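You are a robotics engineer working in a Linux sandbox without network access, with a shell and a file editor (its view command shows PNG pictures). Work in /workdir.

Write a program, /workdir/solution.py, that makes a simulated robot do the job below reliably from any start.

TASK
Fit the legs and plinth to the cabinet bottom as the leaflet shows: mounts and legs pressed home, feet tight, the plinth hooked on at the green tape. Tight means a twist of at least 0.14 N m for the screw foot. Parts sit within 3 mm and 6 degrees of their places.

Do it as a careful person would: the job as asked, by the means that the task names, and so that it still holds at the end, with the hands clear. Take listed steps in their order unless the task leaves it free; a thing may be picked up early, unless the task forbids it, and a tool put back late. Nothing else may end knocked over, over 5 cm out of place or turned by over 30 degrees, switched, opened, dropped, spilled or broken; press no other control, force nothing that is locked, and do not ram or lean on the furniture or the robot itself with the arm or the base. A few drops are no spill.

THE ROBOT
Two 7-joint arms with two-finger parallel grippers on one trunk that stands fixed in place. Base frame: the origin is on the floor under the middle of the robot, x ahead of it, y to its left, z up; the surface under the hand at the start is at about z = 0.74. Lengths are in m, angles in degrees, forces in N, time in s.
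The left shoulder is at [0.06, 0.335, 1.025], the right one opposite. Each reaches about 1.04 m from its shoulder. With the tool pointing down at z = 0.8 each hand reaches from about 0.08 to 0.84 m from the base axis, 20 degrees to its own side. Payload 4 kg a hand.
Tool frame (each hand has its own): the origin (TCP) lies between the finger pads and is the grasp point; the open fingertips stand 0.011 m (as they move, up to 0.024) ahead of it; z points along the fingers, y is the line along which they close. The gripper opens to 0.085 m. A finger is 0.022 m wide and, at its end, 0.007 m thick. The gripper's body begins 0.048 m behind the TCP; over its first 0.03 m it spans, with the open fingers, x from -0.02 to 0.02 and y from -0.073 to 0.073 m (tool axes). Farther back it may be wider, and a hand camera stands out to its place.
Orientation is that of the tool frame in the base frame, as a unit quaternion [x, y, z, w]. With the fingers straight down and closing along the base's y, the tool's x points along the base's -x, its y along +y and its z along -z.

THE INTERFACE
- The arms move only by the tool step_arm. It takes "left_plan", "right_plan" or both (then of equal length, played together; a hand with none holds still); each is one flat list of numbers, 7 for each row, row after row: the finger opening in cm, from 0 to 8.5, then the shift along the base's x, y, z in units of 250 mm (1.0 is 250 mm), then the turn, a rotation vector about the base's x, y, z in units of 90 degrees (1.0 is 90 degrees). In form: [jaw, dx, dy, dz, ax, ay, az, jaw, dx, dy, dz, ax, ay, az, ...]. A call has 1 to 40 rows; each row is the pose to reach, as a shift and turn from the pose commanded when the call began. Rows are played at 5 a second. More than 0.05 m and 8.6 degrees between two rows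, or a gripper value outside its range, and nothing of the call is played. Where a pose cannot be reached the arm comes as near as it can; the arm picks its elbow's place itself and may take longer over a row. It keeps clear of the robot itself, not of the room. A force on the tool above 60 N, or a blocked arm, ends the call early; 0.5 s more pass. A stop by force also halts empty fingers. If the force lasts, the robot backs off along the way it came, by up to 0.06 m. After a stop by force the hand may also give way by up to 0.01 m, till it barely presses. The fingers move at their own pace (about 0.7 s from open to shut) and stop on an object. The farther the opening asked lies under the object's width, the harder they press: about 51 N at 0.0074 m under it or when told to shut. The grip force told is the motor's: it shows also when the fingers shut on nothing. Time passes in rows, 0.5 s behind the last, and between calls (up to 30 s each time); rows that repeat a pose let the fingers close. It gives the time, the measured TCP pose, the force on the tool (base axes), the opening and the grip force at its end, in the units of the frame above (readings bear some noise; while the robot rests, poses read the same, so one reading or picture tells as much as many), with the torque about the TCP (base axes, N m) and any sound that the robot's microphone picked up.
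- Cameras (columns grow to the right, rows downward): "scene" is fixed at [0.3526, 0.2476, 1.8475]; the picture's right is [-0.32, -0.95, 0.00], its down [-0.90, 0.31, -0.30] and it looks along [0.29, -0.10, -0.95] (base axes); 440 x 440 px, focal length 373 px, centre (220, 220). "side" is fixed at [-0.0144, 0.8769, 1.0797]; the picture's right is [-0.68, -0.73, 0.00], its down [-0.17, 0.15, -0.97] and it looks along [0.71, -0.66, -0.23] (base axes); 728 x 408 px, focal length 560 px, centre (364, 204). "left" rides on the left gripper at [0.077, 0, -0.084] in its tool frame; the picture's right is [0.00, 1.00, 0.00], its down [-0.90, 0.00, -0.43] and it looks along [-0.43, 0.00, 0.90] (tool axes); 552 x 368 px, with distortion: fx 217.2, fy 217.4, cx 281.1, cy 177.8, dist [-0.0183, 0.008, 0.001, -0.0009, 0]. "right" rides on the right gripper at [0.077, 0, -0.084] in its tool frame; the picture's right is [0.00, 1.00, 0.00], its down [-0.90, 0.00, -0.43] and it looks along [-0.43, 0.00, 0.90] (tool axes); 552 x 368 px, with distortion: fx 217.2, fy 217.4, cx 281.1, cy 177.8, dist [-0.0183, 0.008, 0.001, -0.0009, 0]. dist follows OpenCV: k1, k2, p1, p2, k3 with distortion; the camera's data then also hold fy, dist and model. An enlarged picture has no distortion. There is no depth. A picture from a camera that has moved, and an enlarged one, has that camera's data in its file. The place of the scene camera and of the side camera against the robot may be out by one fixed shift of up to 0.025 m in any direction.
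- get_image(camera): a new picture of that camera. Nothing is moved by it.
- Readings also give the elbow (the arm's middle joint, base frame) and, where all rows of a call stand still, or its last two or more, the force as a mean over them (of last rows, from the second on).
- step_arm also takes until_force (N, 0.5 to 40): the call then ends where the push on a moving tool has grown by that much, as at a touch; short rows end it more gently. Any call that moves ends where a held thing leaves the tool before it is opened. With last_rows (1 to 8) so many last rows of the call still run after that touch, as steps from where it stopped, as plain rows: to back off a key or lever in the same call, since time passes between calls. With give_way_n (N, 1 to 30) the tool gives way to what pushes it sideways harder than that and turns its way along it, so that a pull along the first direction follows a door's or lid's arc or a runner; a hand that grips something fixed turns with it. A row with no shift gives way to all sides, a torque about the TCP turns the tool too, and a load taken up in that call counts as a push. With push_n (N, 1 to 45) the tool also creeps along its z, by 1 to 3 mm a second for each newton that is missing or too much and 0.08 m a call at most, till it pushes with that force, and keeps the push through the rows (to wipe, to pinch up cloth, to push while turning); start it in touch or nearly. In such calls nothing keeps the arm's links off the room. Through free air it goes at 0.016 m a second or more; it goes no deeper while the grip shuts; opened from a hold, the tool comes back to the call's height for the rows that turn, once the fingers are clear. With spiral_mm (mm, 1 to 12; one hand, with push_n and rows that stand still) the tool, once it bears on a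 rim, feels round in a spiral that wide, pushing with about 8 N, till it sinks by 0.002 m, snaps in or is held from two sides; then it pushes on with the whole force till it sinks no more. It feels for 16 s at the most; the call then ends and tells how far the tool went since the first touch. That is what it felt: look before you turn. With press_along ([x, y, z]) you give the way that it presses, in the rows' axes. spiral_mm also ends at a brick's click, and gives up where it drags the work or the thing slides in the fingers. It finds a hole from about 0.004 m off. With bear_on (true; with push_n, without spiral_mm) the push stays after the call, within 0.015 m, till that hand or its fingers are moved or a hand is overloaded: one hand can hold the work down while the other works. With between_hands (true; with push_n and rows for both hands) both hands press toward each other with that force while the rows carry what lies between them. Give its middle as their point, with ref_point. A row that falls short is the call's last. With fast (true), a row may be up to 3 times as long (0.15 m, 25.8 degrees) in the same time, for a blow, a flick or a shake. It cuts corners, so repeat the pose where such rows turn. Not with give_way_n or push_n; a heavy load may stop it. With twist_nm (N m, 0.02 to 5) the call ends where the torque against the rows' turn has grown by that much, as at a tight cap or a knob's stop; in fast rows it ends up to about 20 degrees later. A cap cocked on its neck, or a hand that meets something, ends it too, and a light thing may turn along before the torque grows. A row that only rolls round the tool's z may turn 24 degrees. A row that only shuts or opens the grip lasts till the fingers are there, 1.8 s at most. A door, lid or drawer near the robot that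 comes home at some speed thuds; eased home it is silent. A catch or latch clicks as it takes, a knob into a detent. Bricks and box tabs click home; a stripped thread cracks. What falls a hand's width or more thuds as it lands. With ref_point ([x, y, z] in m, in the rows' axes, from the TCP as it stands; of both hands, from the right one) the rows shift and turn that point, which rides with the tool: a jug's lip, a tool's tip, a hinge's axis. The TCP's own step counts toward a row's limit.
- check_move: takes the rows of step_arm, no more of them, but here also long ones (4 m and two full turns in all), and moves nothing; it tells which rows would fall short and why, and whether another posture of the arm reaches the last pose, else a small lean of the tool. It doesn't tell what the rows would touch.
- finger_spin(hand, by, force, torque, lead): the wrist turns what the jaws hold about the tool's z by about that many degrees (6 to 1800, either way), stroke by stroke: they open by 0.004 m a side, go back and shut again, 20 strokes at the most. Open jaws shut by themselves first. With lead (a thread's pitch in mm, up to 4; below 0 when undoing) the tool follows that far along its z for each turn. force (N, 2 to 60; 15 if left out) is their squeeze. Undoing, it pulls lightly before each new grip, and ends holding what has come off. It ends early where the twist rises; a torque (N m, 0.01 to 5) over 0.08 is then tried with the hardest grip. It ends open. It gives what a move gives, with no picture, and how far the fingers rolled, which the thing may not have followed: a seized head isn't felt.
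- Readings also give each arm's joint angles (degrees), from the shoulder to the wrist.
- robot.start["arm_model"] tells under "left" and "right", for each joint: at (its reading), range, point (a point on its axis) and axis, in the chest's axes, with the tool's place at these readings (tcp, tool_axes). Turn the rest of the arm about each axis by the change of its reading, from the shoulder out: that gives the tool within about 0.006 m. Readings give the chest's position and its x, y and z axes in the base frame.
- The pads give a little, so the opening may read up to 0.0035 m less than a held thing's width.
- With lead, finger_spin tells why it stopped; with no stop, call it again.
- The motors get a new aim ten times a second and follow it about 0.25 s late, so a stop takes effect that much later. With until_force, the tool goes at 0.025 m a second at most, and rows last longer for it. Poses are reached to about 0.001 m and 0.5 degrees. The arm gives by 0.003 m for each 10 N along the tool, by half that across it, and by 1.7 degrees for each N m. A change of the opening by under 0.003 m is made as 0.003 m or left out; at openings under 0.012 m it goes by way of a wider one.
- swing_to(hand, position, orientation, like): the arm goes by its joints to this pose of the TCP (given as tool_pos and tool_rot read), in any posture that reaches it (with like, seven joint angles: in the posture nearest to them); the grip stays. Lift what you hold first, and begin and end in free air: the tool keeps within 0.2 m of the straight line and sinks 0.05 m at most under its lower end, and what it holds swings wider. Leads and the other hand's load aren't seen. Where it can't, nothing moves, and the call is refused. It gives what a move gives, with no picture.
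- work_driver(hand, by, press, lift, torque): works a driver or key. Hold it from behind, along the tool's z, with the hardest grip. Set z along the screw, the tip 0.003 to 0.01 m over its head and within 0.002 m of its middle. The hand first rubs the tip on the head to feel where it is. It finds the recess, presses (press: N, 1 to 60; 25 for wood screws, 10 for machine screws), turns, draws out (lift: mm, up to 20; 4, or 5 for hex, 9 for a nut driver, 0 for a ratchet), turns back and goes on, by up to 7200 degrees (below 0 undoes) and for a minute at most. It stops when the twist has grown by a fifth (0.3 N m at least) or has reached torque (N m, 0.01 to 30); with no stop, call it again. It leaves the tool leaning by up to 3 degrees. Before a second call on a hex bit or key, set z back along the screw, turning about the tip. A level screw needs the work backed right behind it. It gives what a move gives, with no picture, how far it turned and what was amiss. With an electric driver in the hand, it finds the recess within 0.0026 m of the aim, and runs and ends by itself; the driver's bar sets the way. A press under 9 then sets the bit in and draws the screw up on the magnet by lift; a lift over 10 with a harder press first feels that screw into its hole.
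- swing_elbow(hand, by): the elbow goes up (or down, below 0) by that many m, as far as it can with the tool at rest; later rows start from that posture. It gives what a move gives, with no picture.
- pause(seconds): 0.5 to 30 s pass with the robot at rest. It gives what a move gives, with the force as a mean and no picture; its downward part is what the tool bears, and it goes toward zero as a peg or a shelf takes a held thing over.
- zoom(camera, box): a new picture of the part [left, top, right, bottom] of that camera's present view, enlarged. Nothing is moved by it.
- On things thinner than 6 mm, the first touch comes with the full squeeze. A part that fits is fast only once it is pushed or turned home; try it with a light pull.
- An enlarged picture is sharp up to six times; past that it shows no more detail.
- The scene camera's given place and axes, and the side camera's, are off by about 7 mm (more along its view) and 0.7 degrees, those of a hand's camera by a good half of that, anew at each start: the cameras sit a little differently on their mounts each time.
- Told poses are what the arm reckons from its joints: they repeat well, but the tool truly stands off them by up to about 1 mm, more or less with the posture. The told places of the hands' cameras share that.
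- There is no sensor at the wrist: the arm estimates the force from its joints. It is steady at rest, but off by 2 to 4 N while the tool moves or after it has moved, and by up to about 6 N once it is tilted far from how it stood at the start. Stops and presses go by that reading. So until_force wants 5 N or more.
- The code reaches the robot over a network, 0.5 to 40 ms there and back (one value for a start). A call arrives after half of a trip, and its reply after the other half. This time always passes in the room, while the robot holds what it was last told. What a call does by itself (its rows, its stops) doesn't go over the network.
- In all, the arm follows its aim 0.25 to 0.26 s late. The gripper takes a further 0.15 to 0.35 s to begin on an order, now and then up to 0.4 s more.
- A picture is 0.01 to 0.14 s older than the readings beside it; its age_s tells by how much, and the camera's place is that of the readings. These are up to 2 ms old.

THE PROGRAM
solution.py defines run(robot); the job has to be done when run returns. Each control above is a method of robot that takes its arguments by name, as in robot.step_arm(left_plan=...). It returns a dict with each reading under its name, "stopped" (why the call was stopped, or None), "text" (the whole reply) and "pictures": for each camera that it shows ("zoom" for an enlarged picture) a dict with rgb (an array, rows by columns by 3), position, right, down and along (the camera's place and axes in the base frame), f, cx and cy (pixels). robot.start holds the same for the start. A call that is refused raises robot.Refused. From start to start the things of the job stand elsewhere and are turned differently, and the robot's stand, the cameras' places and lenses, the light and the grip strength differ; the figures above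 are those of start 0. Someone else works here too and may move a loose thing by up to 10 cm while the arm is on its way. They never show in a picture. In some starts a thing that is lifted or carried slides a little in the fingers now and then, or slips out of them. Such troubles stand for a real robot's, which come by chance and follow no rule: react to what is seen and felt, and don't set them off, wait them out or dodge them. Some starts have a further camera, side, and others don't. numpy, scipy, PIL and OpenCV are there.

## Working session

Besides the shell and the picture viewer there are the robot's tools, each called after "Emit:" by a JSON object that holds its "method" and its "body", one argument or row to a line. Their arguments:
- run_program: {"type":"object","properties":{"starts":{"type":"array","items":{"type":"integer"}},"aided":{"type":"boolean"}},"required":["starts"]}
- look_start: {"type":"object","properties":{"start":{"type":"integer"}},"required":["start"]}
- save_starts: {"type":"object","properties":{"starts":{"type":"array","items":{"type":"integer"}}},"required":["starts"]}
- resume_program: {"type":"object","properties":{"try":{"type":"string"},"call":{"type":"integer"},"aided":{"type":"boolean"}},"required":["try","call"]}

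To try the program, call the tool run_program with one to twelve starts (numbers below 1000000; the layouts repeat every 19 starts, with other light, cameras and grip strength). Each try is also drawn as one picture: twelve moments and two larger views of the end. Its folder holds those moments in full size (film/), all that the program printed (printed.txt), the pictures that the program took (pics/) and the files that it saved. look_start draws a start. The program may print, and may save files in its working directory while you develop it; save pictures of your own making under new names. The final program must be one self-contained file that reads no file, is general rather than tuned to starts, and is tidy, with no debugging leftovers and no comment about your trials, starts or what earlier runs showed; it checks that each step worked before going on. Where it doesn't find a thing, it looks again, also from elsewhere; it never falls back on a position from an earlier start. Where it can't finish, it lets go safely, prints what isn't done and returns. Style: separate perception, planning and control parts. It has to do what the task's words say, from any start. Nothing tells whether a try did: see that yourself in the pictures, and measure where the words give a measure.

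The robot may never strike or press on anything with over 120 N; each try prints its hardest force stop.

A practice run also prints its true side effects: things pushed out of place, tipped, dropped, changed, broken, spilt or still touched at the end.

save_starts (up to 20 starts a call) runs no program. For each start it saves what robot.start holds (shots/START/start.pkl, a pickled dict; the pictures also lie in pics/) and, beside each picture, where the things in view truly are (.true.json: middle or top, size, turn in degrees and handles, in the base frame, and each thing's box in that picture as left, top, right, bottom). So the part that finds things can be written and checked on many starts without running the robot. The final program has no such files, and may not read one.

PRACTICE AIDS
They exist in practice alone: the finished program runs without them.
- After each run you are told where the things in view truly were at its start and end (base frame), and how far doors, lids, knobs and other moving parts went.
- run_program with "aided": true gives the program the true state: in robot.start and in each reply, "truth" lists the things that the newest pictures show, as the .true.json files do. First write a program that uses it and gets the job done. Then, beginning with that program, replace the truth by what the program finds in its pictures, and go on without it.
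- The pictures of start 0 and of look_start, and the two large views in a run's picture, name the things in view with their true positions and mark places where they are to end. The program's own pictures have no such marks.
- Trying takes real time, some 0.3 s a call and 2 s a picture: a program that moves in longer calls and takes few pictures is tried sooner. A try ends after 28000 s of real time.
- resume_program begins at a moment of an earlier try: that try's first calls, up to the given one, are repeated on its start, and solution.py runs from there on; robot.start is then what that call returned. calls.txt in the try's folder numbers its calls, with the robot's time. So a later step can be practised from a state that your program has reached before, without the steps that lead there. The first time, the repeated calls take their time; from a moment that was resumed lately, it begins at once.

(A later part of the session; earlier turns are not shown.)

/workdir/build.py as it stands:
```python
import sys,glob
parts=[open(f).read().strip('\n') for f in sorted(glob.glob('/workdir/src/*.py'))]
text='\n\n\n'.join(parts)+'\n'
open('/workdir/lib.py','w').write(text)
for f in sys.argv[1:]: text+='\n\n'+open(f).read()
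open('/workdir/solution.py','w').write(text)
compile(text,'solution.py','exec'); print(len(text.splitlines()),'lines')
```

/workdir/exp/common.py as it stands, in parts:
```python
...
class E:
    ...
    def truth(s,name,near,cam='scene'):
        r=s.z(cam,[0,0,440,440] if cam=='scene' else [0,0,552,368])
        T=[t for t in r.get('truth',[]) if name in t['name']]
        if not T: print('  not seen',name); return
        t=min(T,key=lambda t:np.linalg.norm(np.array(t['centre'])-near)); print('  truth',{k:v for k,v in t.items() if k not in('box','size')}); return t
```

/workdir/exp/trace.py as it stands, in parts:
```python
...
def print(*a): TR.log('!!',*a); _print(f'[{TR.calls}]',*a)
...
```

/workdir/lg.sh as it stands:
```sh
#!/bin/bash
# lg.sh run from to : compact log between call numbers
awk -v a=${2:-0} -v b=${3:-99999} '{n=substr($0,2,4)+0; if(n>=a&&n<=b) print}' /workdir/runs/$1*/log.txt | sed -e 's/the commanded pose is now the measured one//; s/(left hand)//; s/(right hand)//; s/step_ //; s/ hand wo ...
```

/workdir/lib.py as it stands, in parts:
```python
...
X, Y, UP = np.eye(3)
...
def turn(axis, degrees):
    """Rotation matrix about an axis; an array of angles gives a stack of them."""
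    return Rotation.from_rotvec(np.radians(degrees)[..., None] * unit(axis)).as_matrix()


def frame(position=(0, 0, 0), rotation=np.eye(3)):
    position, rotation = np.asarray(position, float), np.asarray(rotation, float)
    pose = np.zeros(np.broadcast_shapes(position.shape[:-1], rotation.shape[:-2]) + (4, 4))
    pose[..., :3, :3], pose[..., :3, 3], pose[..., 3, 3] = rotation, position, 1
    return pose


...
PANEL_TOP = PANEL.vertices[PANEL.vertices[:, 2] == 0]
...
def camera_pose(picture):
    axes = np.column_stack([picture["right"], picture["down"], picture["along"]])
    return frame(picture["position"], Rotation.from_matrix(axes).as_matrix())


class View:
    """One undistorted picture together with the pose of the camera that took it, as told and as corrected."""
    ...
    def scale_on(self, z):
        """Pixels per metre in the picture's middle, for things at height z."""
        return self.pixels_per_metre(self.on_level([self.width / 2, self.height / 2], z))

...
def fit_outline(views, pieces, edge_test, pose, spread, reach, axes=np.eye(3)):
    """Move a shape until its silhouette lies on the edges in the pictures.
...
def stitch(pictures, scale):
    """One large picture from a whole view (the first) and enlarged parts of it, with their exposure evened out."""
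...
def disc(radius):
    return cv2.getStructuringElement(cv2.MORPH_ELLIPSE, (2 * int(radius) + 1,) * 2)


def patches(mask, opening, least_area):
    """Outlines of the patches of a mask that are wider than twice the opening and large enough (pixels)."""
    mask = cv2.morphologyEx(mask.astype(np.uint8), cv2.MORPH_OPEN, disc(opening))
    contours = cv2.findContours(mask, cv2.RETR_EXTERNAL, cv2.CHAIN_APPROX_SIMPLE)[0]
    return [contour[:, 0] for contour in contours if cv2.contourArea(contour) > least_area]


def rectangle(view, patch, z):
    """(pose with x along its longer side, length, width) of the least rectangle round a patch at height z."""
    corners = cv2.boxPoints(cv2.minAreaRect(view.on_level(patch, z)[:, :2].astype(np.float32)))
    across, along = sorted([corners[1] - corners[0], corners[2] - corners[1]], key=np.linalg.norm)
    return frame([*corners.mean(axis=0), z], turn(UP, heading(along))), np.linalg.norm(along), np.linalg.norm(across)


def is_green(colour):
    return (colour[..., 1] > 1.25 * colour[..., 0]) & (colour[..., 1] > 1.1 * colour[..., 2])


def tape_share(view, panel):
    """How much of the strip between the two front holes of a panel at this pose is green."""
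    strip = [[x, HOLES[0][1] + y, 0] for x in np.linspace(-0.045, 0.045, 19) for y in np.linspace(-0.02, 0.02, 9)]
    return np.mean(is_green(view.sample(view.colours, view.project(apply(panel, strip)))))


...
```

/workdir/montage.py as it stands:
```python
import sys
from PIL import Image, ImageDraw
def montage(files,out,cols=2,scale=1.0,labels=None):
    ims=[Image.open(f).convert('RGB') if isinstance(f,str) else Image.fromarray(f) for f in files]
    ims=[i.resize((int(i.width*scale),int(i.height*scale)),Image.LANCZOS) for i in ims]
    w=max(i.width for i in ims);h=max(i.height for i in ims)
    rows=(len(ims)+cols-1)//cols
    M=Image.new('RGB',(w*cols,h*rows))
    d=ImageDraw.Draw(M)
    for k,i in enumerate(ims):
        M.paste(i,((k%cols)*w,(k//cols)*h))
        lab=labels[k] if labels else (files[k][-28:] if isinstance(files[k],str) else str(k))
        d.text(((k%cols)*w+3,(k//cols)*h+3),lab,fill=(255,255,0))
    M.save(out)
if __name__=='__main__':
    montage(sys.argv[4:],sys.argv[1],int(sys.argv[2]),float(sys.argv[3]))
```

```bash
cd /workdir; W=190 ./lg.sh 014_start0 0 470 | grep -v 'twisted' | head -150
```

```text
[ 1 7.3] swing l {'hand': 'left'} [ 249.5 680.2 1079.9] F [1.2, 0.4, 0.3] M [-0.06, 0.15, 0.03] w 0.0851 | | 
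[ 2 14.4] swing r {'hand': 'right'} [ 249.3 -680.1 1080.2] F [-1.0, 1.7, -0.3] M [-0.18, -0.08, 0.01] w 0.0851 | | 
[ 12 14.4] survey panel err [-11.3 33.1 -0. ] yaw 0.44/0.0 loose p c c m f m f f m f m l l l missing [0, 1, 0, 0, 0] signs 1 rack True
[ 30 48.2] calib 4 [-3.7 1.3 3.6] [-2.8 -0.9 0.9] panel err [-0.5 -0.1 1.2] yaw -0.08/0.0
[ 33 51.6] calib 4 [-2.9 0.9 5.1] [-2.3 -1.9 0.7] 2 panel err [-0.2 -0.2 -0.3] yaw -0.09/0.0
[ 54 86.7] calib 4 [ 0.1 -2. -4.7] [-0.4 0.8 -1.6] panel err [-0.4 -0.7 -0. ] yaw -0.07/0.0
[ 59 95.9] calib 4 [ 0.2 -1.9 -4.4] [-0.1 0.6 -1.5] 2 panel err [-0.4 -0.6 -0.3] yaw -0.08/0.0
[ 60 95.9] check: right(row 25: joint 6, 7 at its end ; short by 0.029 m an
[ 69 105.2] calib 1 [ 22.2 -14.9 1.8] [2.7 3.3 4.9] panel err [-0.3 -0.4 -0.3] yaw -0.08/0.0
[ 69 105.2] === mount 1 attempt 0
[ 74 105.2] survey panel err [-0.3 -0.4 -0.3] yaw -0.07/0.0 loose p c c m f m f m f f m l l l l missing [0, 0, 0, 0, 0] signs 1 rack True
[ 74 105.2] plan mount [596.7 440.3 759.5] L cost 0.7 lean 15 w 0.041 final True cpu 0.1
[ 79 116.4] refind mount sup 1.25 moved [-0.6 -0.1 4.1] err [ 0. 0.1 -0.5] tilt 0.0/0 yaw 26.9/-90.0
[ 87 128.1] held mount shift [ 0.2 -0.2 -1. ] turn [-0. 0. -0.] err [-0.2 -0.5 0.5] tilt 0.3/0 yaw 65.8/-120.0 | before err [-0.3 -0.7 -0.5] tilt 0.3/0 yaw 65.9/-120.0
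[ 88 128.1] sight 1 True [ 0.6 0.2 -0. ] panel err [ 0.3 -0.2 -0.3] yaw -0.07/0.0
[ 91 134.9] l {'push_n': 45} [721.2 -2.9 787.8] F [-20.2, 10.6, 44.6] M [0.29, 0.49, 0.0] w 0.04 | | heard: snap
[ 95 140.2] === mount 3 attempt 0
[ 103 147.7] survey panel err [-0. -0.7 -0.3] yaw 0.01/0.0 loose p c c f m m f f f m l l l l missing [0, 0, 0, 0, 0] signs 1 rack True
[ 103 147.7] plan mount [683. 440.3 759.4] L cost 0.5 lean 0 w 0.041 final True cpu 0.2
[ 108 161.0] refind mount sup 1.25 moved [-0.9 -0.3 5.2] err [ 0. -0.1 0.6] tilt 0.0/0 yaw -164.6/-90.0
[ 115 170.0] held mount shift [ 0.6 -0.3 -0.7] turn [-0. -0. -0.] err [0.5 0.3 1. ] tilt 0.1/0 yaw 1.1/-90.0 | before err [-0.1 0. 0.3] tilt 0.1/0 yaw 0.1/-90.0
[ 116 170.0] sight 3 True [ 0.1 0.1 -0. ] panel err [ 0. -0.6 -0.3] yaw 0.01/0.0
[ 119 176.6] l {'push_n': 45} [726.1 304.6 785.7] F [-18.5, 0.3, 45.5] M [-0.02, 0.63, 0.28] w 0.0403 | | heard: snap
[ 123 182.3] === mount 0 attempt 0
[ 131 188.5] survey panel err [ 0. -0.7 -0.3] yaw -0.00/0.0 loose p c c f f f m f m l l l l missing [0, 0, 0, 0, 0] signs 1 rack True
[ 131 188.5] plan mount [510.5 440.2 759.4] L cost 0.6 lean 0 w 0.041 final True cpu 0.2
[ 136 200.3] refind mount sup 1.25 moved [-0.4 -0.4 4.9] err [ 0.1 -0.1 0.4] tilt 0.0/0 yaw -24.9/-90.0
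[ 141 206.4] check: left(row 20: joint 7 at its end ; sho
[ 145 214.1] held mount shift [ 0.6 0. -0.8] turn [-0. -0. 0.] err [ 0.7 -1.1 1.3] tilt 0.4/0 yaw 125.8/76.0 | before err [ 0.4 -0.6 0.6] tilt 0.4/0 yaw 126.3/76.0
[ 146 214.1] sight 0 True [ 0.7 -0.1 0. ] panel err [ 0.7 -0.8 -0.3] yaw -0.00/0.0
[ 149 220.8] l {'push_n': 45} [556.3 -6.8 785.7] F [-9.5, 8.2, 43.3] M [0.16, 0.73, -0.09] w 0.0403 | | heard: snap
[ 153 226.3] === mount 2 attempt 0
[ 161 232.4] survey panel err [ 0. -0.7 -0.3] yaw 0.00/0.0 loose p c c f f f m l l l f l missing [0, 0, 0, 0, 0] signs 2 rack True
[ 161 232.4] plan mount [821.8 428.4 760. ] L cost 1.3 lean 17 w 0.041 final True cpu 0.2
[ 166 249.3] refind mount sup 1.18 moved [1.4 0.8 0.9] err [0.2 0.2 0.9] tilt 28.0/28 yaw 4.8/-95.0
[ 174 262.2] held mount shift [-0.4 0.7 0.5] turn [-0. -0. -0.] err [ 0. -0.2 -0.7] tilt 0.2/0 yaw 36.4/154.0 | before err [ 0.7 -0.4 -0. ] tilt 0.2/0 yaw 39.3/154.0
[ 175 262.2] sight 2 True [0.2 0.4 0. ] panel err [ 0.2 -0.3 -0.3] yaw 0.00/0.0
[ 178 269.1] l {'push_n': 45} [558.6 317.1 786.6] F [-10.7, 5.3, 44.0] M [-0.47, 0.3, 0.14] w 0.0408 | | heard: snap
[ 182 274.3] === leg 1 attempt 0
[ 190 280.4] survey panel err [ 0. -0.7 -0.3] yaw 0.00/0.0 loose p c c f f f l l f l l missing [0, 0, 0, 0, 0] signs 2 rack True
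[ 195 298.0] refind leg sup 1.20 moved [ 0.7 3.9 -0.6] err [-0.1 0.8 -1. ] tilt 0.0/0 yaw -16.5/-142.0
[ 196 298.0] seam 12.3 err [-0.1 0.8 -1. ] tilt 0.0/0 yaw -16.5/-142.0
[ 197 298.0] seam 2.4 err [-0.1 0.8 -1. ] tilt 180.0/0 yaw 163.5/-142.0
[ 197 298.0] plan leg [508.9 519.8 799. ] L cost 0.2 lean 15 w 0.032 final True cpu 1.1
[ 202 306.2] refind leg sup 0.96 moved [ 0.1 -1.1 0.5] err [ 0. -0.2 -0.5] tilt 0.0/0 yaw -162.0/-142.0
[ 205 310.9] !! Trouble: the fingers did not find the part.
[ 207 314.8] === leg 1 attempt 1
[ 215 319.9] survey panel err [ 0. -0.7 -0.3] yaw 0.00/0.0 loose p c c f f f l l l f l missing [0, 0, 0, 0, 0] signs 2 rack True
[ 220 337.4] refind leg sup 1.20 moved [ 0.8 3.9 -0.4] err [-1.2 1.2 -0.8] tilt 0.0/0 yaw 23.9/-142.0
[ 221 337.4] seam 13.1 err [-1.2 1.2 -0.8] tilt 0.0/0 yaw 23.9/-142.0
[ 222 337.4] seam 1.2 err [-1.2 1.2 -0.8] tilt 180.0/0 yaw -156.1/-142.0
[ 222 337.4] plan leg [507.8 520.2 799.2] L cost 0.2 lean 15 w 0.032 final True cpu 1.7
[ 227 346.1] refind leg sup 1.00 moved [ 0. -1.1 0.3] err [-1.1 0.1 -0.5] tilt 0.0/0 yaw -79.5/-142.0
[ 230 350.6] !! Trouble: the fingers did not find the part.
[ 232 354.4] === leg 1 attempt 2
[ 240 359.6] survey panel err [ 0. -0.7 -0.3] yaw 0.00/0.0 loose p c c f f f l f l l l missing [0, 0, 0, 0, 0] signs 2 rack True
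[ 245 377.5] refind leg sup 1.19 moved [-0.9 -6.2 -0.2] err [ 0.5 0.3 -0.5] tilt 90.0/90 yaw 82.5/-98.0
[ 246 377.5] seam 1.5 err [ 0.5 0.3 -0.5] tilt 90.0/90 yaw 82.5/-98.0
[ 247 377.5] seam 22.6 err [ 0.5 0.3 -0.5] tilt 90.0/90 yaw -97.5/-98.0
[ 247 377.5] plan leg [571.5 549.3 755.5] L cost 2.5 lean 46 w 0.032 final True cpu 0.6
[ 252 387.4] refind leg sup 1.07 moved [-0.3 -0. -0.2] err [ 0.2 0.3 -0.6] tilt 90.0/90 yaw -97.5/-98.0
[ 256 393.7] !! Trouble: the left hand finds no way.
[ 257 397.6] l {'until_force': 6} [568.2 500.6 768.5] F [-0.8, 0.9, 3.5] M [-0.17, 0.07, 0.32] w 0.0312 | in row 10 : the force on the tool changed by as much as was asked; the commanded pos
[ 259 401.2] === leg 1 attempt 3
[ 267 406.6] survey panel err [ 0. -0.7 -0.3] yaw 0.01/0.0 loose p c c f f f l l f l l missing [0, 0, 0, 0, 0] signs 2 rack True
[ 272 424.0] refind leg sup 1.19 moved [ 0.2 -0.4 -0.2] err [ 0.8 0. -0.5] tilt 90.0/90 yaw 83.0/173.0
[ 273 424.0] seam 2.0 err [ 0.8 0. -0.5] tilt 90.0/90 yaw 83.0/173.0
[ 274 424.0] seam 23.1 err [ 0.8 0. -0.5] tilt 90.0/90 yaw -97.0/173.0
[ 274 424.0] plan leg [569.8 549. 755.5] L cost 2.7 lean 46 w 0.032 final True cpu 0.7
[ 279 433.5] refind leg sup 1.08 moved [-0.1 0. -0.1] err [ 0.7 0. -0.6] tilt 90.0/90 yaw -97.1/173.0
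[ 283 440.0] !! Trouble: the left hand finds no way.
[ 284 443.9] l {'until_force': 6} [566.6 501.1 768.6] F [-0.3, -1.6, 4.4] M [-0.1, 0.12, 0.25] w 0.032 | in row 10 : the force on the tool changed by as much as was asked; the commanded pose
[ 286 447.6] === leg 1 attempt 4
[ 294 452.9] survey panel err [ 0. -0.7 -0.3] yaw 0.01/0.0 loose p c c f f f f l l l l missing [0, 0, 0, 0, 0] signs 1 rack True
[ 299 466.2] refind leg sup 1.19 moved [-0.2 -0.1 -0.3] err [ 0.5 0.2 -0.5] tilt 90.0/90 yaw 73.6/74.0
[ 300 466.2] seam 10.1 err [ 0.5 0.2 -0.5] tilt 90.0/90 yaw 73.6/74.0
[ 301 466.2] seam 1.5 err [ 0.5 0.2 -0.5] tilt 90.0/90 yaw -106.4/74.0
[ 301 466.2] plan leg [652.5 574.2 755.5] L cost 2.9 lean 33 w 0.032 final True cpu 0.6
[ 305 471.7] refind leg sup 1.12 moved [ 0.1 -0.2 0.2] err [ 0.5 -0. -0.3] tilt 90.0/90 yaw 73.5/74.0
[ 314 486.4] held leg shift [-0.4 -0.5 1.8] turn [ 0. -0. -0.] err [-0.3 -2.3 -0.8] tilt 0.5/1 yaw 9.6/106.0 | before err [ 0.2 -0.6 -0.2] tilt 0.5/1 yaw 9.8/106.0
[ 315 486.4] sight 1 True [0.4 0.7 0. ] panel err [ 0.4 -0.1 -0.3] yaw 0.01/0.0
[ 317 489.7] l {'until_force': 7} [725.5 14.6 856.7] F [-1.1, -0.2, 2.0] M [0.1, -0.05, -0.01] w 0.0317 | in row 5 : the force on the tool changed by as much as was asked; the commanded pose
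[ 318 494.9] l {'push_n': 10, 'spiral_mm': 3} [724.5 12.6 834.9] F [-2.3, -0.5, 1.4] M [-0.07, -0.07, 0.14] w 0.0317 | in row 5 : it sank and bears again, or is held from two sides; | the le
[ 319 497.8] l {'push_n': 45} [725.5 12. 831.9] F [-16.8, 10.7, 44.4] M [-0.8, 0.7, 0.07] w 0.032 | | heard: snap
[ 322 501.6] === leg 3 attempt 0
[ 330 508.0] survey panel err [-0.1 -0.7 -0.3] yaw -0.01/0.0 loose p c c f f f l l f l missing [0, 0, 0, 0, 0] signs 2 rack True
[ 335 525.5] refind leg sup 1.19 moved [ 1. 4. -0.5] err [-0.6 1.1 -0.8] tilt 0.0/0 yaw -145.5/-142.0
[ 336 525.5] seam 20.7 err [-0.6 1.1 -0.8] tilt 0.0/0 yaw -145.5/-142.0
[ 337 525.5] seam 2.6 err [-0.6 1.1 -0.8] tilt 180.0/0 yaw 34.5/-142.0
[ 337 525.5] plan leg [508.4 520.1 799.2] L cost 0.0 lean 0 w 0.032 final True cpu 1.4
[ 341 532.0] refind leg sup 1.11 moved [ 0.4 -0.8 -0.3] err [-0.2 0.4 -1.1] tilt 0.0/0 yaw -67.8/-142.0
[ 344 536.5] !! Trouble: the fingers did not find the part.
[ 346 540.1] === leg 3 attempt 1
[ 354 545.4] survey panel err [-0.1 -0.7 -0.3] yaw -0.01/0.0 loose p c c f f f l l f l missing [0, 0, 0, 0, 0] signs 2 rack True
[ 359 558.0] refind leg sup 1.19 moved [ 1.3 3.6 -0.5] err [-0.4 0.8 -0.8] tilt 0.0/0 yaw -148.8/-142.0
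[ 360 558.0] seam 20.0 err [-0.4 0.8 -0.8] tilt 0.0/0 yaw -148.8/-142.0
[ 361 558.0] seam 1.5 err [-0.4 0.8 -0.8] tilt 180.0/0 yaw 31.2/-142.0
[ 361 558.0] plan leg [508.6 519.8 799.2] L cost 0.0 lean 0 w 0.032 final True cpu 1.3
[ 365 564.3] refind leg sup 1.15 moved [ 0.1 -0.5 -0.3] err [-0.3 0.2 -1.1] tilt 0.0/0 yaw -51.1/-142.0
[ 368 568.8] !! Trouble: the fingers did not find the part.
[ 370 572.7] === leg 3 attempt 2
[ 378 577.8] survey panel err [-0.1 -0.7 -0.3] yaw -0.01/0.0 loose p c c f f f l l f l missing [0, 0, 0, 0, 0] signs 2 rack True
[ 383 598.0] refind leg sup 1.19 moved [ 0.1 0. -0.4] err [-0.3 0.7 -0.7] tilt 90.0/90 yaw 83.6/173.0
[ 384 598.0] seam 1.8 err [-0.3 0.7 -0.7] tilt 90.0/90 yaw 83.6/173.0
[ 385 598.0] seam 19.6 err [-0.3 0.7 -0.7] tilt 90.0/90 yaw -96.4/173.0
[ 385 598.0] plan leg [569.7 549.7 755.3] L cost 2.5 lean 46 w 0.032 final True cpu 0.5
[ 390 607.5] refind leg sup 1.08 moved [-0.2 -0.1 0.2] err [-0.4 0.7 -0.5] tilt 90.0/90 yaw -96.4/173.0
[ 394 613.9] !! Trouble: the left hand finds no way.
[ 395 617.7] l {'until_force': 6} [567. 501.4 769.2] F [-0.2, 0.1, 3.3] M [-0.27, 0.17, 0.32] w 0.032 | in row 10 : the force on the tool changed by as much as was asked; the commanded pose 
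[ 397 621.6] === leg 3 attempt 3
[ 405 626.9] survey panel err [-0.1 -0.7 -0.3] yaw -0.01/0.0 loose p c c f f f l l f l missing [0, 0, 0, 0, 0] signs 2 rack True
[ 410 642.9] refind leg sup 1.20 moved [ 0.2 0.1 -0.4] err [ 0.2 -0. -0.7] tilt 90.0/90 yaw 84.1/174.0
[ 411 642.9] seam 0.6 err [ 0.2 -0. -0.7] tilt 90.0/90 yaw 84.1/174.0
[ 412 642.9] seam 24.7 err [ 0.2 -0. -0.7] tilt 90.0/90 yaw -95.9/174.0
[ 412 642.9] plan leg [570.2 550. 755.3] L cost 2.4 lean 46 w 0.032 final True cpu 0.6
[ 417 652.5] refind leg sup 1.09 moved [-0.2 -0.2 -0.1] err [-0. -0.2 -0.8] tilt 90.0/90 yaw -95.9/174.0
[ 421 659.5] !! Trouble: the left hand finds no way.
[ 422 663.2] l {'until_force': 6} [567.6 501.5 768.8] F [-0.5, -0.1, 3.6] M [-0.05, 0.04, 0.01] w 0.032 | in row 10 : the force on the tool changed by as much as was asked; the commanded pos
[ 424 667.1] === leg 3 attempt 4
[ 432 672.4] survey panel err [-0.1 -0.7 -0.3] yaw -0.01/0.0 loose p c c f f f l l f l missing [0, 0, 0, 0, 0] signs 2 rack True
[ 437 688.9] refind leg sup 1.16 moved [-0.6 -0.2 -0.3] err [ 0.1 -0. -0.7] tilt 90.0/90 yaw 112.9/113.0
[ 438 688.9] seam 12.7 err [ 0.1 -0. -0.7] tilt 90.0/90 yaw 112.9/113.0
[ 439 688.9] seam 1.8 err [ 0.1 -0. -0.7] tilt 90.0/90 yaw -67.1/113.0
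[ 439 688.9] plan leg [807.1 610. 755.3] L cost 3.4 lean 20 w 0.032 final False cpu 4.0
[ 444 699.4] refind leg sup 1.17 moved [ 0.2 0.7 -0.2] err [ 0.3 0.7 -0.9] tilt 90.0/90 yaw 112.8/113.0
[ 452 711.1] held leg shift [ 0.3 0.9 -0.4] turn [-0. 0. 0.] err [-0.2 0.4 -0.9] tilt 89.7/90 yaw 45.0/-46.0 | before err [ 0.7 -0. -1.3] tilt 89.7/90 yaw 45.0/-46.0
[ 456 718.0] plan leg [569.9 149.3 773.7] L cost 1.0 lean 45 w 0.032 final True cpu 0.7
[ 460 722.6] refind leg sup 1.11 moved [0.3 0.5 0. ] err [ 0.2 -0.1 -0.3] tilt 90.0/90 yaw 45.1/-45.0
[ 469 738.6] held leg shift [-0.4 -1. 0.6] turn [ 0.1 -0. -0.1] err [ 0.6 -1.1 -0.2] tilt 0.1/0 yaw 128.6/121.0 | before err [ 1.4 -0.1 0. ] tilt 0.2/0 yaw -180.0/121.0
[ 470 738.6] sight 3 True [0.2 0.8 0. ] panel err [ 0.1 0.1 -0.3] yaw -0.01/0.0
```

```bash
cd /workdir; W=170 ./lg.sh 014_start0 470 991 | grep -v -e 'seam' -e "twist_nm.*| |" | awk '{print}' | cut -c1-175 | head -190
```

```text
[ 470 738.6] sight 3 True [0.2 0.8 0. ] panel err [ 0.1 0.1 -0.3] yaw -0.01/0.0
[ 473 744.8] l {'push_n': 45} [722.9 313.1 832.1] F [-18.7, 1.0, 45.4] M [-0.35, 0.37, -0.05] w 0.0317 | | heard: snap
[ 477 750.4] === leg 0 attempt 0
[ 485 755.4] survey panel err [-0.1 -0.7 -0.3] yaw -0.01/0.0 loose p c c f f f l l f missing [0, 0, 0, 0, 0] signs 2 rack True
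[ 490 768.7] refind leg sup 1.18 moved [ 0.9 4.1 -0.4] err [-0.8 1.3 -0.7] tilt 0.0/0 yaw -146.0/-142.0
[ 492 768.7] plan leg [508.2 520.3 799.3] L cost 0.0 lean 0 w 0.032 final True cpu 1.5
[ 496 775.8] refind leg sup 1.15 moved [ 0.3 -1.2 -0.4] err [-0.5 0.1 -1.1] tilt 0.0/0 yaw 18.2/-142.0
[ 504 787.1] held leg shift [-0.2 0. 0.7] turn [ 0.1 -0. 0. ] err [-0.7 0.4 -2. ] tilt 0.2/0 yaw 51.6/-153.0 | before err [-0.5 0.4 -1.3] tilt 0.3/0 yaw 58.5/-153.0
[ 505 787.1] sight 0 True [0. 0. 0.] panel err [-0. -0.6 -0.3] yaw -0.01/0.0
[ 507 790.7] l {'until_force': 7} [554.9 -5.4 862.2] F [-1.0, 1.2, 0.0] M [-0.22, -0.13, 0.08] w 0.036 | in row 6 : the force on the tool changed by as much as was asked;
[ 508 799.5] l {'push_n': 10, 'spiral_mm': 3} [552. -4.7 843.1] F [0.3, 0.9, 1.4] M [-0.15, 0.01, 0.0] w 0.036 | in row 5 : it sank and bears again, or is held from two s
[ 509 802.4] l {'push_n': 45} [554.5 -5.5 841.7] F [-9.1, 8.0, 44.8] M [0.25, 0.7, 0.03] w 0.036 | | heard: snap
[ 513 807.5] === leg 2 attempt 0
[ 521 814.8] survey panel err [-0.3 -0.6 -0.3] yaw -0.12/0.0 loose p c c f f f l f missing [0, 0, 0, 0, 0] signs 2 rack True
[ 526 828.8] refind leg sup 1.16 moved [-0.2 -0.2 -0.7] err [-0.4 0.5 -1. ] tilt 90.0/90 yaw 84.4/174.0
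[ 528 828.8] plan leg [569.6 549.5 755. ] L cost 1.3 lean 45 w 0.032 final True cpu 0.6
[ 532 834.2] refind leg sup 1.09 moved [ 0. 0.5 -0.3] err [-0.3 1. -1.3] tilt 90.0/90 yaw -95.7/174.0
[ 540 846.2] held leg shift [ 0. 0. -0.9] turn [-0. -0. 0.] err [-0.3 -0.3 -0.2] tilt 0.4/0 yaw -132.7/71.0 | before err [-0.7 -0.8 -0.8] tilt 0.4/0 yaw -130.4/71.0
[ 541 846.2] sight 2 True [0.2 0.5 0. ] panel err [-0. -0.1 -0.3] yaw -0.12/0.0
[ 544 852.4] l {'push_n': 45} [561.6 313.7 832.3] F [-10.5, 2.3, 44.4] M [-0.07, 0.47, 0.18] w 0.0317 | | heard: snap
[ 548 857.8] === clip 1 attempt 0
[ 556 862.7] survey panel err [-0.3 -0.6 -0.3] yaw -0.12/0.0 loose p c c f f f f missing [0, 0, 0, 0, 0] signs 2 rack True
[ 556 862.7] plan clip [ 491.2 -188.5 746.5] L cost 1.9 lean 45 w 0.0408 final True cpu 0.1
[ 562 875.0] refind clip sup 1.25 moved [ 0.4 -0.3 0.5] err [-0.2 -0.4 0. ] tilt 0.0/0 yaw 33.3/33.0
[ 567 881.4] check: left(row 28: joint 7 at its end ; short by 0.005 m and 2.0 degrees; a
[ 568 881.4] check: left(row 27: joint 7 at its end ; short by 0.006 m and 2.0 degree
[ 569 881.4] check: left(row 27: joint 7 at its end ; short by 0.019 m and 7.0 degree
[ 573 889.3] held clip shift [-0.5 0.2 0.1] turn [-0. -0. -0.2] err [-0.5 0. 0.4] tilt 0.3/0 yaw -89.7/-90.0 | before err [-0.7 0.5 0.2] tilt 0.2/0 yaw -89.9/-90.0
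[ 574 889.3] sight 1 True [0.3 0.5 0. ] panel err [-0. -0.1 -0.3] yaw -0.12/0.0
[ 578 901.5] === clip 0 attempt 0
[ 579 901.5] check: left(row 34: joint 5, 7 at its end ; short by 0.018 m and 1.0 degrees; another posture of the
[ 580 901.5] check: left(row 36: joint 5, 7 at its end ; short by 0.016 m and 1.0 degrees; another posture of the arm rea
[ 581 901.5] check: left(row 34: joint 5, 7 at its end ; short by 0.011 m and 1.0 degrees; another posture of the
[ 582 901.5] check: left(row 35: joint 5, 7 at its end ; short by 0.009 m and 1.0 degrees; another posture of the arm
[ 585 914.6] swing l {'hand': 'left'} [ 399.9 600.2 1119.8] F [-1.0, 0.1, -0.2] M [-0.01, -0.18, 0.06] w 0.0573 | | 
[ 592 916.6] survey panel err [-0.3 -0.6 -0.3] yaw -0.12/0.0 loose p c f f f f missing [0, 0, 0, 0, 0] signs 2 rack True
[ 592 916.6] plan clip [ 599.2 -230.2 746.5] L cost 3.1 lean 45 w 0.0408 final True cpu 1.1
[ 597 929.8] refind clip sup 1.25 moved [0.2 0.3 0.6] err [-0.9 -0.3 0.2] tilt 0.0/0 yaw 9.4/9.0
[ 609 946.6] held clip shift [-0.1 -0.4 0.1] turn [-0.1 0. -0.2] err [0.8 0.9 0.8] tilt 0.3/0 yaw -90.1/-89.0 | before err [1.3 0.9 0.8] tilt 0.2/0 yaw -90.2/-89.0
[ 610 946.6] sight 0 True [ 0.3 -0.3 -0. ] panel err [ 0.1 -0.8 -0.3] yaw -0.12/0.0
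[ 614 959.2] === foot 1 attempt 0
[ 622 966.9] survey panel err [-0.3 -0.6 -0.3] yaw -0.12/0.0 loose p f f f f missing [0, 0, 0, 0, 0] signs 2 rack True
[ 622 966.9] plan foot [ 712.8 -146. 756.1] R cost 0.2 lean 15 w 0.0564 final True cpu 0.5
[ 627 979.7] refind foot sup 1.24 moved [ 0.3 -0.6 -0.1] err [-0.9 -0.6 -0.1] tilt 0.0/0 yaw -17.2/179.0
[ 634 989.2] held foot shift [ 0.2 0.8 -0. ] turn [ 0. -0. 0.] err [-0.9 -0.7 -0.8] tilt 0.1/0 yaw 111.0/-167.0 | before err [-1.4 -0.1 -0.9] tilt 0.1/0 yaw 111.3/-167.0
[ 635 989.2] sight 1 True [-0.2 -0.4 -0. ] panel err [-0.4 -1. -0.3] yaw -0.12/0.0
[ 643 999.9] sight 1 True [0.3 0.8 0. ] panel err [-0.1 -0.3 -0.3] yaw -0.12/0.0
[ 647 1008.5] twisted 120.5 False {'slowly': np.False_}
[ 652 1024.5] r {'twist_nm': 0.3} [719.8 -3.8 903.9] F [-0.2, -0.1, 3.0] M [0.05, 0.26, -0.02] w 0.0552 | in row 15 : the torque grew by the amount asked; | 
[ 652 1024.5] twisted 105.5 True {'slowly': np.False_}
[ 657 1039.9] twisted 120.0 False {'slowly': np.False_}
[ 662 1055.2] twisted 120.0 False {'slowly': np.False_}
[ 667 1070.1] twisted 119.9 False {'slowly': np.False_}
[ 672 1084.5] twisted 120.0 False {'slowly': np.False_}
[ 677 1102.3] twisted 120.2 False {'slowly': np.False_}
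[ 682 1118.2] twisted 120.4 False {'slowly': np.False_}
[ 687 1137.0] twisted 99.6 False {'slowly': np.True_}
[ 692 1151.0] r {'twist_nm': 0.3} [721.8 -9.1 896.6] F [1.1, 0.8, 2.5] M [0.1, 0.18, 0.02] w 0.0552 | in row 16 : the torque grew by the amount asked; | 
[ 692 1151.0] twisted 35.6 True {'slowly': np.True_}
[ 696 1157.8] r {'twist_nm': 0.3} [723. -10.2 896.5] F [-0.7, -0.6, 2.9] M [-0.03, 0.11, 0.16] w 0.0557 | in row 3 : the torque grew by the amount asked; | 
[ 696 1157.8] twisted 1.5 True {'slowly': np.True_}
[ 698 1160.7] === foot 3 attempt 0
[ 706 1167.0] survey panel err [-0.5 -0.4 -0.3] yaw -0.40/0.0 loose p f f f missing [0, 0, 0, 0, 0] signs 2 rack True
[ 706 1167.0] plan foot [ 614.5 -139.4 756.1] L cost 0.1 lean 15 w 0.0564 final True cpu 0.6
[ 712 1180.4] refind foot sup 1.25 moved [ 0.5 -0.1 -0. ] err [ 0. -0.5 0.1] tilt 0.0/0 yaw -57.8/-71.0
[ 720 1194.7] held foot shift [ 0.3 -0.2 0.2] turn [ 0. 0. -0.] err [0. 0.1 0.1] tilt 0.1/0 yaw 53.5/-27.0 | before err [-0.3 -0.1 0.2] tilt 0.1/0 yaw 58.9/-27.0
[ 721 1194.7] sight 3 True [ 0. 0.9 -0. ] panel err [-0.5 0.5 -0.3] yaw -0.40/0.0
[ 729 1204.4] sight 3 True [-0.3 -0.5 -0. ] panel err [-0.8 -0. -0.3] yaw -0.40/0.0
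[ 733 1213.7] twisted 119.9 False {'slowly': np.False_}
[ 738 1228.2] twisted 119.9 False {'slowly': np.False_}
[ 743 1242.4] twisted 119.8 False {'slowly': np.False_}
[ 748 1256.5] twisted 120.0 False {'slowly': np.False_}
[ 753 1270.7] twisted 120.7 False {'slowly': np.False_}
[ 758 1284.9] twisted 119.2 False {'slowly': np.False_}
[ 763 1299.9] twisted 119.8 False {'slowly': np.False_}
[ 768 1314.6] twisted 120.0 False {'slowly': np.False_}
[ 773 1334.2] twisted 99.8 False {'slowly': np.True_}
[ 778 1346.7] l {'twist_nm': 0.3} [723.6 303.4 898.2] F [-1.6, -0.7, 0.8] M [-0.04, -0.15, -0.03] w 0.0557 | in row 7 : the torque grew by the amount asked; | 
[ 778 1346.7] twisted 16.3 True {'slowly': np.True_}
[ 782 1352.2] l {'twist_nm': 0.3} [723.7 303. 898.1] F [-0.1, 0.5, -0.4] M [-0.13, -0.03, -0.08] w 0.0557 | in row 3 : the torque grew by the amount asked; | 
[ 782 1352.2] twisted 1.7 True {'slowly': np.True_}
[ 784 1355.1] === foot 0 attempt 0
[ 792 1360.1] survey panel err [-0.6 -0.4 -0.3] yaw -0.39/0.0 loose p f f missing [0, 0, 0, 0, 0] signs 2 rack True
[ 792 1360.1] plan foot [448.9 60. 756.1] R cost 0.0 lean 0 w 0.0564 final True cpu 0.4
[ 797 1370.3] refind foot sup 1.03 moved [-0.5 -0.2 -0. ] err [-0.6 -0.2 0.1] tilt 0.0/0 yaw -6.0/10.0
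[ 804 1380.8] held foot shift [-0.3 0.2 -0. ] turn [ 0. 0. -0.] err [-0.5 -0.4 -0.3] tilt 0.1/0 yaw -48.7/9.0 | before err [-0.6 -0. -0.3] tilt 0.1/0 yaw -52.8/9.0
[ 805 1380.8] sight 0 True [-0.1 -0.3 -0. ] panel err [-0.7 -0.7 -0.3] yaw -0.39/0.0
[ 813 1391.3] sight 0 True [ 0.2 -0. 0. ] panel err [-0.5 -0.7 -0.3] yaw -0.39/0.0
[ 817 1400.8] twisted 120.0 False {'slowly': np.False_}
[ 822 1416.3] twisted 120.1 False {'slowly': np.False_}
[ 827 1430.9] twisted 119.8 False {'slowly': np.False_}
[ 832 1445.1] twisted 120.0 False {'slowly': np.False_}
[ 837 1459.6] twisted 119.7 False {'slowly': np.False_}
[ 842 1475.4] twisted 119.6 False {'slowly': np.False_}
[ 847 1489.3] twisted 120.1 False {'slowly': np.False_}
[ 852 1503.6] twisted 119.7 False {'slowly': np.False_}
[ 857 1522.5] twisted 99.7 False {'slowly': np.True_}
[ 862 1534.8] r {'twist_nm': 0.3} [553.4 -4.8 898.1] F [-1.7, 2.5, 2.2] M [-0.08, -0.31, 0.06] w 0.0557 | in row 8 : the torque grew by the amount asked; | 
[ 862 1534.8] twisted 17.1 True {'slowly': np.True_}
[ 866 1540.2] r {'twist_nm': 0.3} [553.5 -5.5 898. ] F [-1.0, 0.1, 2.4] M [-0.02, -0.1, -0.05] w 0.0557 | in row 3 : the torque grew by the amount asked; | 
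[ 866 1540.2] twisted 2.3 True {'slowly': np.True_}
[ 868 1543.2] === foot 2 attempt 0
[ 876 1550.5] survey panel err [-0.7 -0.3 -0.3] yaw -0.42/0.0 loose p f missing [0, 0, 0, 0, 0] signs 3 rack True
[ 876 1550.5] plan foot [ 833.9 -146.4 756.1] R cost 0.4 lean 30 w 0.0564 final True cpu 0.3
[ 881 1561.0] refind foot sup 1.25 moved [ 0.9 -0.5 -0.1] err [-0.3 -1. -0.1] tilt 0.0/0 yaw 23.0/-127.0
[ 889 1575.1] held foot shift [0.3 0.1 0.1] turn [-0. -0. -0.] err [-0.3 -0.2 -0.4] tilt 0.1/0 yaw 2.0/-112.0 | before err [-0.5 -0.4 -0.5] tilt 0.1/0 yaw 0.8/-112.0
[ 890 1575.1] sight 2 True [ 0. -0.7 -0. ] panel err [-0.7 -1. -0.3] yaw -0.42/0.0
[ 902 1596.7] sight 2 True [-0.1 0.7 0. ] panel err [-0.8 -0.3 -0.3] yaw -0.42/0.0
[ 906 1606.8] twisted 120.5 False {'slowly': np.False_}
[ 911 1621.6] twisted 119.5 False {'slowly': np.False_}
[ 916 1638.4] twisted 119.8 False {'slowly': np.False_}
[ 921 1652.7] twisted 120.3 False {'slowly': np.False_}
[ 926 1667.3] twisted 119.6 False {'slowly': np.False_}
[ 931 1681.7] twisted 120.2 False {'slowly': np.False_}
[ 936 1696.2] twisted 119.8 False {'slowly': np.False_}
[ 941 1712.8] twisted 119.5 False {'slowly': np.False_}
[ 946 1733.4] twisted 99.4 False {'slowly': np.True_}
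[ 951 1746.4] l {'twist_nm': 0.3} [555. 305.3 897.5] F [-2.2, 1.5, -0.5] M [-0.21, -0.25, 0.12] w 0.0552 | in row 8 : the torque grew by the amount asked; | 
[ 951 1746.4] twisted 17.6 True {'slowly': np.True_}
[ 955 1752.0] l {'twist_nm': 0.3} [555.1 305.1 897.7] F [-1.3, 1.3, -0.9] M [-0.1, -0.11, -0.12] w 0.0552 | in row 3 : the torque grew by the amount asked; | 
[ 955 1752.0] twisted 1.8 True {'slowly': np.True_}
[ 957 1754.8] === plinth 0 attempt 0
[ 965 1759.9] survey panel err [-0.8 -0.3 -0.3] yaw -0.41/0.0 loose p missing [0, 0, 0, 0, 0] signs 2 rack True
[ 970 1767.5] refind plinth sup 0.96 moved [-0.3 0.1 -0.2] err [-1.4 -0.2 -0. ] tilt 0.0/0 yaw -97.1/-97.0
[ 970 1767.5] plan plinth [ 693. -317.1 808. ] R cost 0.0 lean 0 w 0.016 final True cpu 0.0
[ 974 1770.9] refind plinth sup 0.98 moved [-0.4 -0.3 -0.3] err [-1.8 -0.5 -0.3] tilt 0.0/0 yaw -97.0/-97.0
[ 981 1780.5] held plinth shift [-0. 0. 2.2] turn [-0. -0. 0.] err [-0.9 -0.9 -3.3] tilt 0.5/0 yaw -90.5/-90.0 | before err [-1. -0.9 -1.1] tilt 0.5/0 yaw -90.5/-90.0
[ 982 1780.5] sight 0 True [-0.4 0.6 0. ] panel err [-1.2 0.3 -0.3] yaw -0.41/0.0
[ 990 1796.8] END
[ 991 1796.8] FINAL mount 1 err [ 1. -0. -0.2] tilt 0.0/0 yaw 0.0/-121.0
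[ 991 1796.8] FINAL mount 3 err [ 0. 0. -0.2] tilt 0.0/0 yaw 0.0/-89.0
[ 991 1796.8] FINAL mount 0 err [ 1. -1. -0.2] tilt 0.0/0 yaw 0.0/78.0
[ 991 1796.8] FINAL mount 2 err [ 0. -1. -0.2] tilt 0.0/0 yaw 0.0/153.0
[ 991 1796.8] FINAL leg 1 err [ 1. -0. 0.] tilt 0.0/0 yaw 0.0/105.0
[ 991 1796.8] FINAL leg 3 err [0. 0. 0.] tilt 0.0/0 yaw 0.0/120.0
[ 991 1796.8] FINAL leg 0 err [ 1. -1. 0.] tilt 0.0/0 yaw 0.0/-154.0
[ 991 1796.8] FINAL leg 2 err [ 0. -1. 0.] tilt 0.0/0 yaw 0.0/70.0
[ 991 1796.8] FINAL clip 1 err [ 1. 0.2 -0.1] tilt 0.0/0 yaw -90.0/-88.0
[ 991 1796.8] FINAL clip 0 err [ 1. -0.8 -0.1] tilt 0.0/0 yaw -90.0/-89.0
[ 991 1796.8] FINAL foot 1 err [ 1. -0. -0.7] tilt 0.0/0 yaw 0.0/-168.0
[ 991 1796.8] FINAL foot 3 err [ 0. 0. -0.7] tilt 0.0/0 yaw 0.0/-25.0
[ 991 1796.8] FINAL foot 0 err [ 1. -1. -0.7] tilt 0.0/0 yaw 0.0/10.0
[ 991 1796.8] FINAL foot 2 err [ 0. -1. -0.7] tilt 0.0/0 yaw 0.0/-111.0
[ 991 1796.8] FINAL plinth 0 err [ 2. -0.8 0.5] tilt 0.0/0 yaw -90.0/-90.0
```

```bash
cd /workdir; ls runs/014_start0 | head -30; sed -n 200,208p runs/014_start0/calls.txt | cut -c1-300; ls runs/014_start1 runs/014_start1/pics
```

```text
calls.txt
film
film.png
k0012_survey.pkl
k0074_survey.pkl
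k0079_refind.pkl
k0087_held.pkl
k0088_sight.pkl
k0108_refind.pkl
k0115_held.pkl
k0116_sight.pkl
k0136_refind.pkl
k0145_held.pkl
k0146_sight.pkl
k0161_survey.pkl
k0166_refind.pkl
k0174_held.pkl
k0175_sight.pkl
k0195_refind.pkl
k0202_refind.pkl
k0220_refind.pkl
k0227_refind.pkl
k0245_refind.pkl
k0252_refind.pkl
k0272_refind.pkl
k0279_refind.pkl
k0299_refind.pkl
k0305_refind.pkl
k0314_held.pkl
k0315_sight.pkl
200 304.5 s step_arm
201 306.2 s step_arm
202 306.2 s zoom
203 307.1 s step_arm
204 309.6 s step_arm
205 310.9 s step_arm
206 312.1 s step_arm
207 314.8 s step_arm
208 314.9 s check_move
runs/014_start1:
calls.txt
film
film.png
log.txt
pics
printed.txt
solution.py

runs/014_start1/pics:
000_left.json
000_left.png
000_right.json
000_right.png
000_scene.json
000_scene.png
000_side.json
000_side.png
005_zoom.json
005_zoom.png
006_zoom.json
006_zoom.png
007_zoom.json
007_zoom.png
008_zoom.json
008_zoom.png
009_zoom.json
009_zoom.png
010_zoom.json
010_zoom.png
011_zoom.json
011_zoom.png
012_zoom.json
012_zoom.png
013_zoom.json
013_zoom.png
014_zoom.json
014_zoom.png
015_zoom.json
015_zoom.png
016_zoom.json
016_zoom.png
017_zoom.json
017_zoom.png
018_zoom.json
018_zoom.png
019_zoom.json
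019_zoom.png
020_zoom.json
020_zoom.png
021_zoom.json
021_zoom.png
022_zoom.json
022_zoom.png
023_zoom.json
023_zoom.png
024_zoom.json
024_zoom.png
025_zoom.json
025_zoom.png
026_zoom.json
026_zoom.png
027_zoom.json
027_zoom.png
028_zoom.json
028_zoom.png
029_zoom.json
029_zoom.png
030_zoom.json
030_zoom.png
031_zoom.json
031_zoom.png
032_zoom.json
032_zoom.png
033_zoom.json
033_zoom.png
034_zoom.json
034_zoom.png
035_zoom.json
035_zoom.png
```

```bash
cd /workdir; cat t_common.py dev.py; python3 build.py; cat > t_dbg.py <<'E'
from lib import *
import json,glob
from PIL import Image
def lp(f):
    d=json.load(open(f+'.json')); d['rgb']=np.array(Image.open(f+'.png').convert('RGB')); return d
P=[lp(f'runs/014_start1/pics/{n:03d}_zoom') for n in (9,5,6,7,8)]
first=lp('runs/014_start1/pics/000_scene')
v=View(stitch(P,2),camera_pose(first))
cv2.imwrite('view/a.jpg',v.colours[...,::-1])
z=.758
whiteness, scale = cv2.blur(v.colours.min(axis=2), (3, 3)), v.scale_on(z)
white = np.percentile(whiteness, 98.5); print(white)
tape = cv2.dilate((is_green(v.colours) & (v.colours[..., 1] > 0.55 * white)).astype(np.uint8), disc(0.006 * scale))
for share in (0.8, 0.7, 0.88, 0.6):
    for patch in patches((whiteness > share * white) | tape, 0.008 * scale, 0.04 * scale ** 2):
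        pose, length, width = rectangle(v, patch, z)
        pose = max((pose @ frame(rotation=turn(UP, angle)) for angle in (90, -90)), key=lambda p: tape_share(v, p))
        print(share,length,width,tape_share(v,pose),fit_outline([v], [PANEL_TOP], bright_edge, pose, [0.01, 0.01, 0, 0, 0, 3], 0.012).support)
E
python3 t_dbg.py
```

```text
from lib import *
from dev import *
from montage import montage
import time,sys,os
np.set_printoptions(precision=2,suppress=True,linewidth=200)
K={k.name:k for k in KINDS}
def draw(v,pieces,pose,im=None,col=(255,0,0),count=200):
    if im is None: im=np.clip(v.colours,0,255).astype(np.uint8).copy(); im[v.hidden>0,1]=np.maximum(im[v.hidden>0,1],70)
    for p in np.clip(v.project(apply(pose,outline(v,pieces,pose,count)[0])),-9,9999): cv2.circle(im,(int(round(p[0])),int(round(p[1]))),0,col,-1)
    return im
def kview(f):
    d=pickle.load(open(f,'rb')); v=View.__new__(View)
    v.colours=d['rgb'].astype(np.float32); v.height,v.width=v.colours.shape[:2]
    v.hidden=np.unpackbits(d['hidden'])[:v.height*v.width].reshape(v.height,v.width).copy()
    v.pose,v.told,v.focal,v.centre=d['pose'],d['told'],d['focal'],d['centre']
    return v,d
def bench_of(s):
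    b=Bench(s['panel']); b.fitted={(K[k],h):v for (k,h),v in s['fitted'].items()}; b.loose=[Part(K[k],p) for k,p in s['loose']]
    b.rack,b.stand,b.signs=s['rack'],s['stand'],[Block(c,.74,t) for c,t in s['signs']]
    return b
import json,glob,pickle,numpy as np,cv2
from PIL import Image
def loadpic(f):
    f=f.replace('.png','').replace('.json','')
    d=json.load(open(f+'.json')); d={k:(np.array(v) if isinstance(v,list) else v) for k,v in d.items()}
    d['rgb']=np.array(Image.open(f+'.png').convert('RGB')); return d
def truth(s):
    T={}
    for f in glob.glob(f'/workdir/shots/{s}/pics/*.true.json'):
        for t in json.load(open(f))['things']: T[(t['name'],tuple(t['centre']))]=t
    return list(T.values())
def start(s): return pickle.load(open(f'/workdir/shots/{s}/start.pkl','rb'))
def onplane(p,u,v,z):
    d=p['along']+p['right']*(u-p['cx'])/p['f']+p['down']*(v-p['cy'])/p['f']
    return p['position']+d*(z-p['position'][2])/d[2]
1937 lines
193.40404
0.8 0.44660616 0.26805335 0.4444444444444444 0.5071428571428571
0.7 0.44853345 0.26933843 0.4444444444444444 0.5071428571428571
0.88 0.44545546 0.26634705 0.4444444444444444 0.5071428571428571
0.6 0.44923693 0.27062833 0.4444444444444444 0.5071428571428571
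0.6 0.5322011 0.33219507 0.0 0.1357142857142857[ WARN:0@1.121] global loadsave.cpp:1063 imwrite_ Unsupported depth image for selected encoder is fallbacked to CV_8U.
```

View /workdir/view/a.jpg

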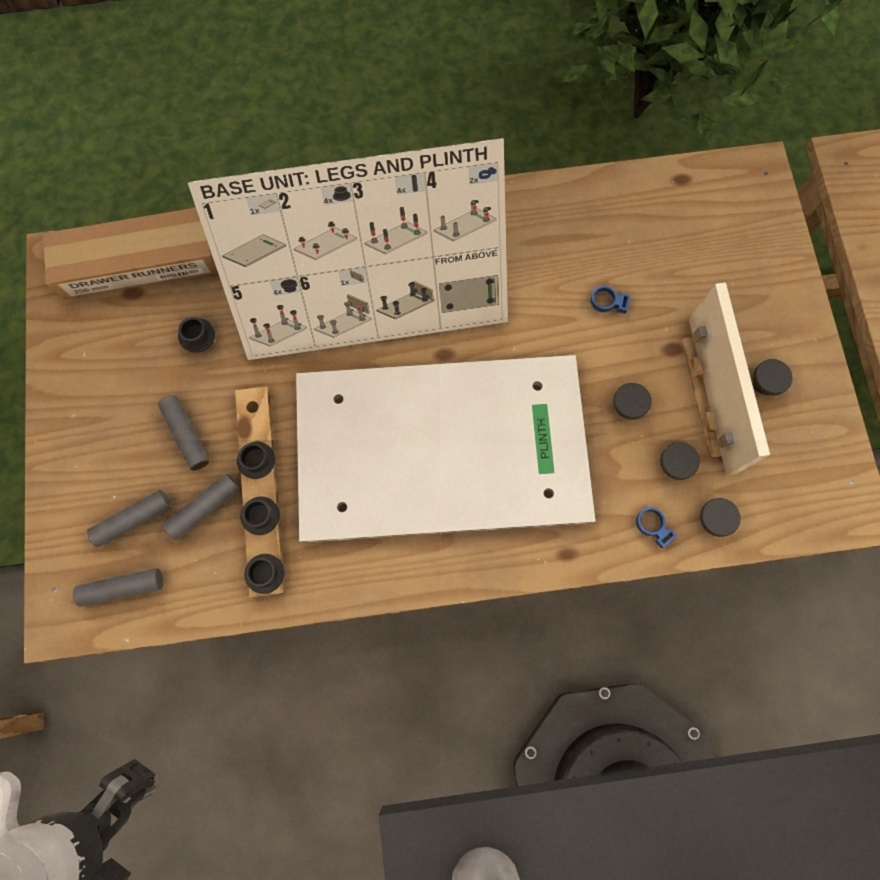

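```bash
cd /workdir; cat > t_dbg.py <<'E'
from t_common import *
known=('leg mount','cabinet leg','screw foot','plinth clip','plinth board')
for s in range(19):
    T=truth(s)
    parts=[t for t in T if t['name'] in known]
    out=[]
    for t in T:
        if t['name'] not in known:
            d=min(np.linalg.norm(np.array(t['centre'][:2])-p['centre'][:2]) for p in parts)
            out.append(f"{t['name'][:14]} {np.array(t['centre'])} {np.array(t.get('size',[0]))} y{t.get('yaw')} d{d:.2f}" if 'panel' not in t['name'] and 'rack' not in t['name'] and 'stand' not in t['name'] else '')
    print(s,' | '.join(o for o in out if o))
E
python3 t_dbg.py | cut -c1-400
```

```text
0 
1 
2 
3 
4 
5 
6 
7 
8 
9 
10 
11 
12 
13 
14 
15 
16 
17 
18 
```

```bash
cd /workdir; python3 montage.py view/a.jpg 5 0.8 $(for s in $(seq 0 18); do echo shots/$s/pics/000_scene.png; done)
```

```text
(no output)
```

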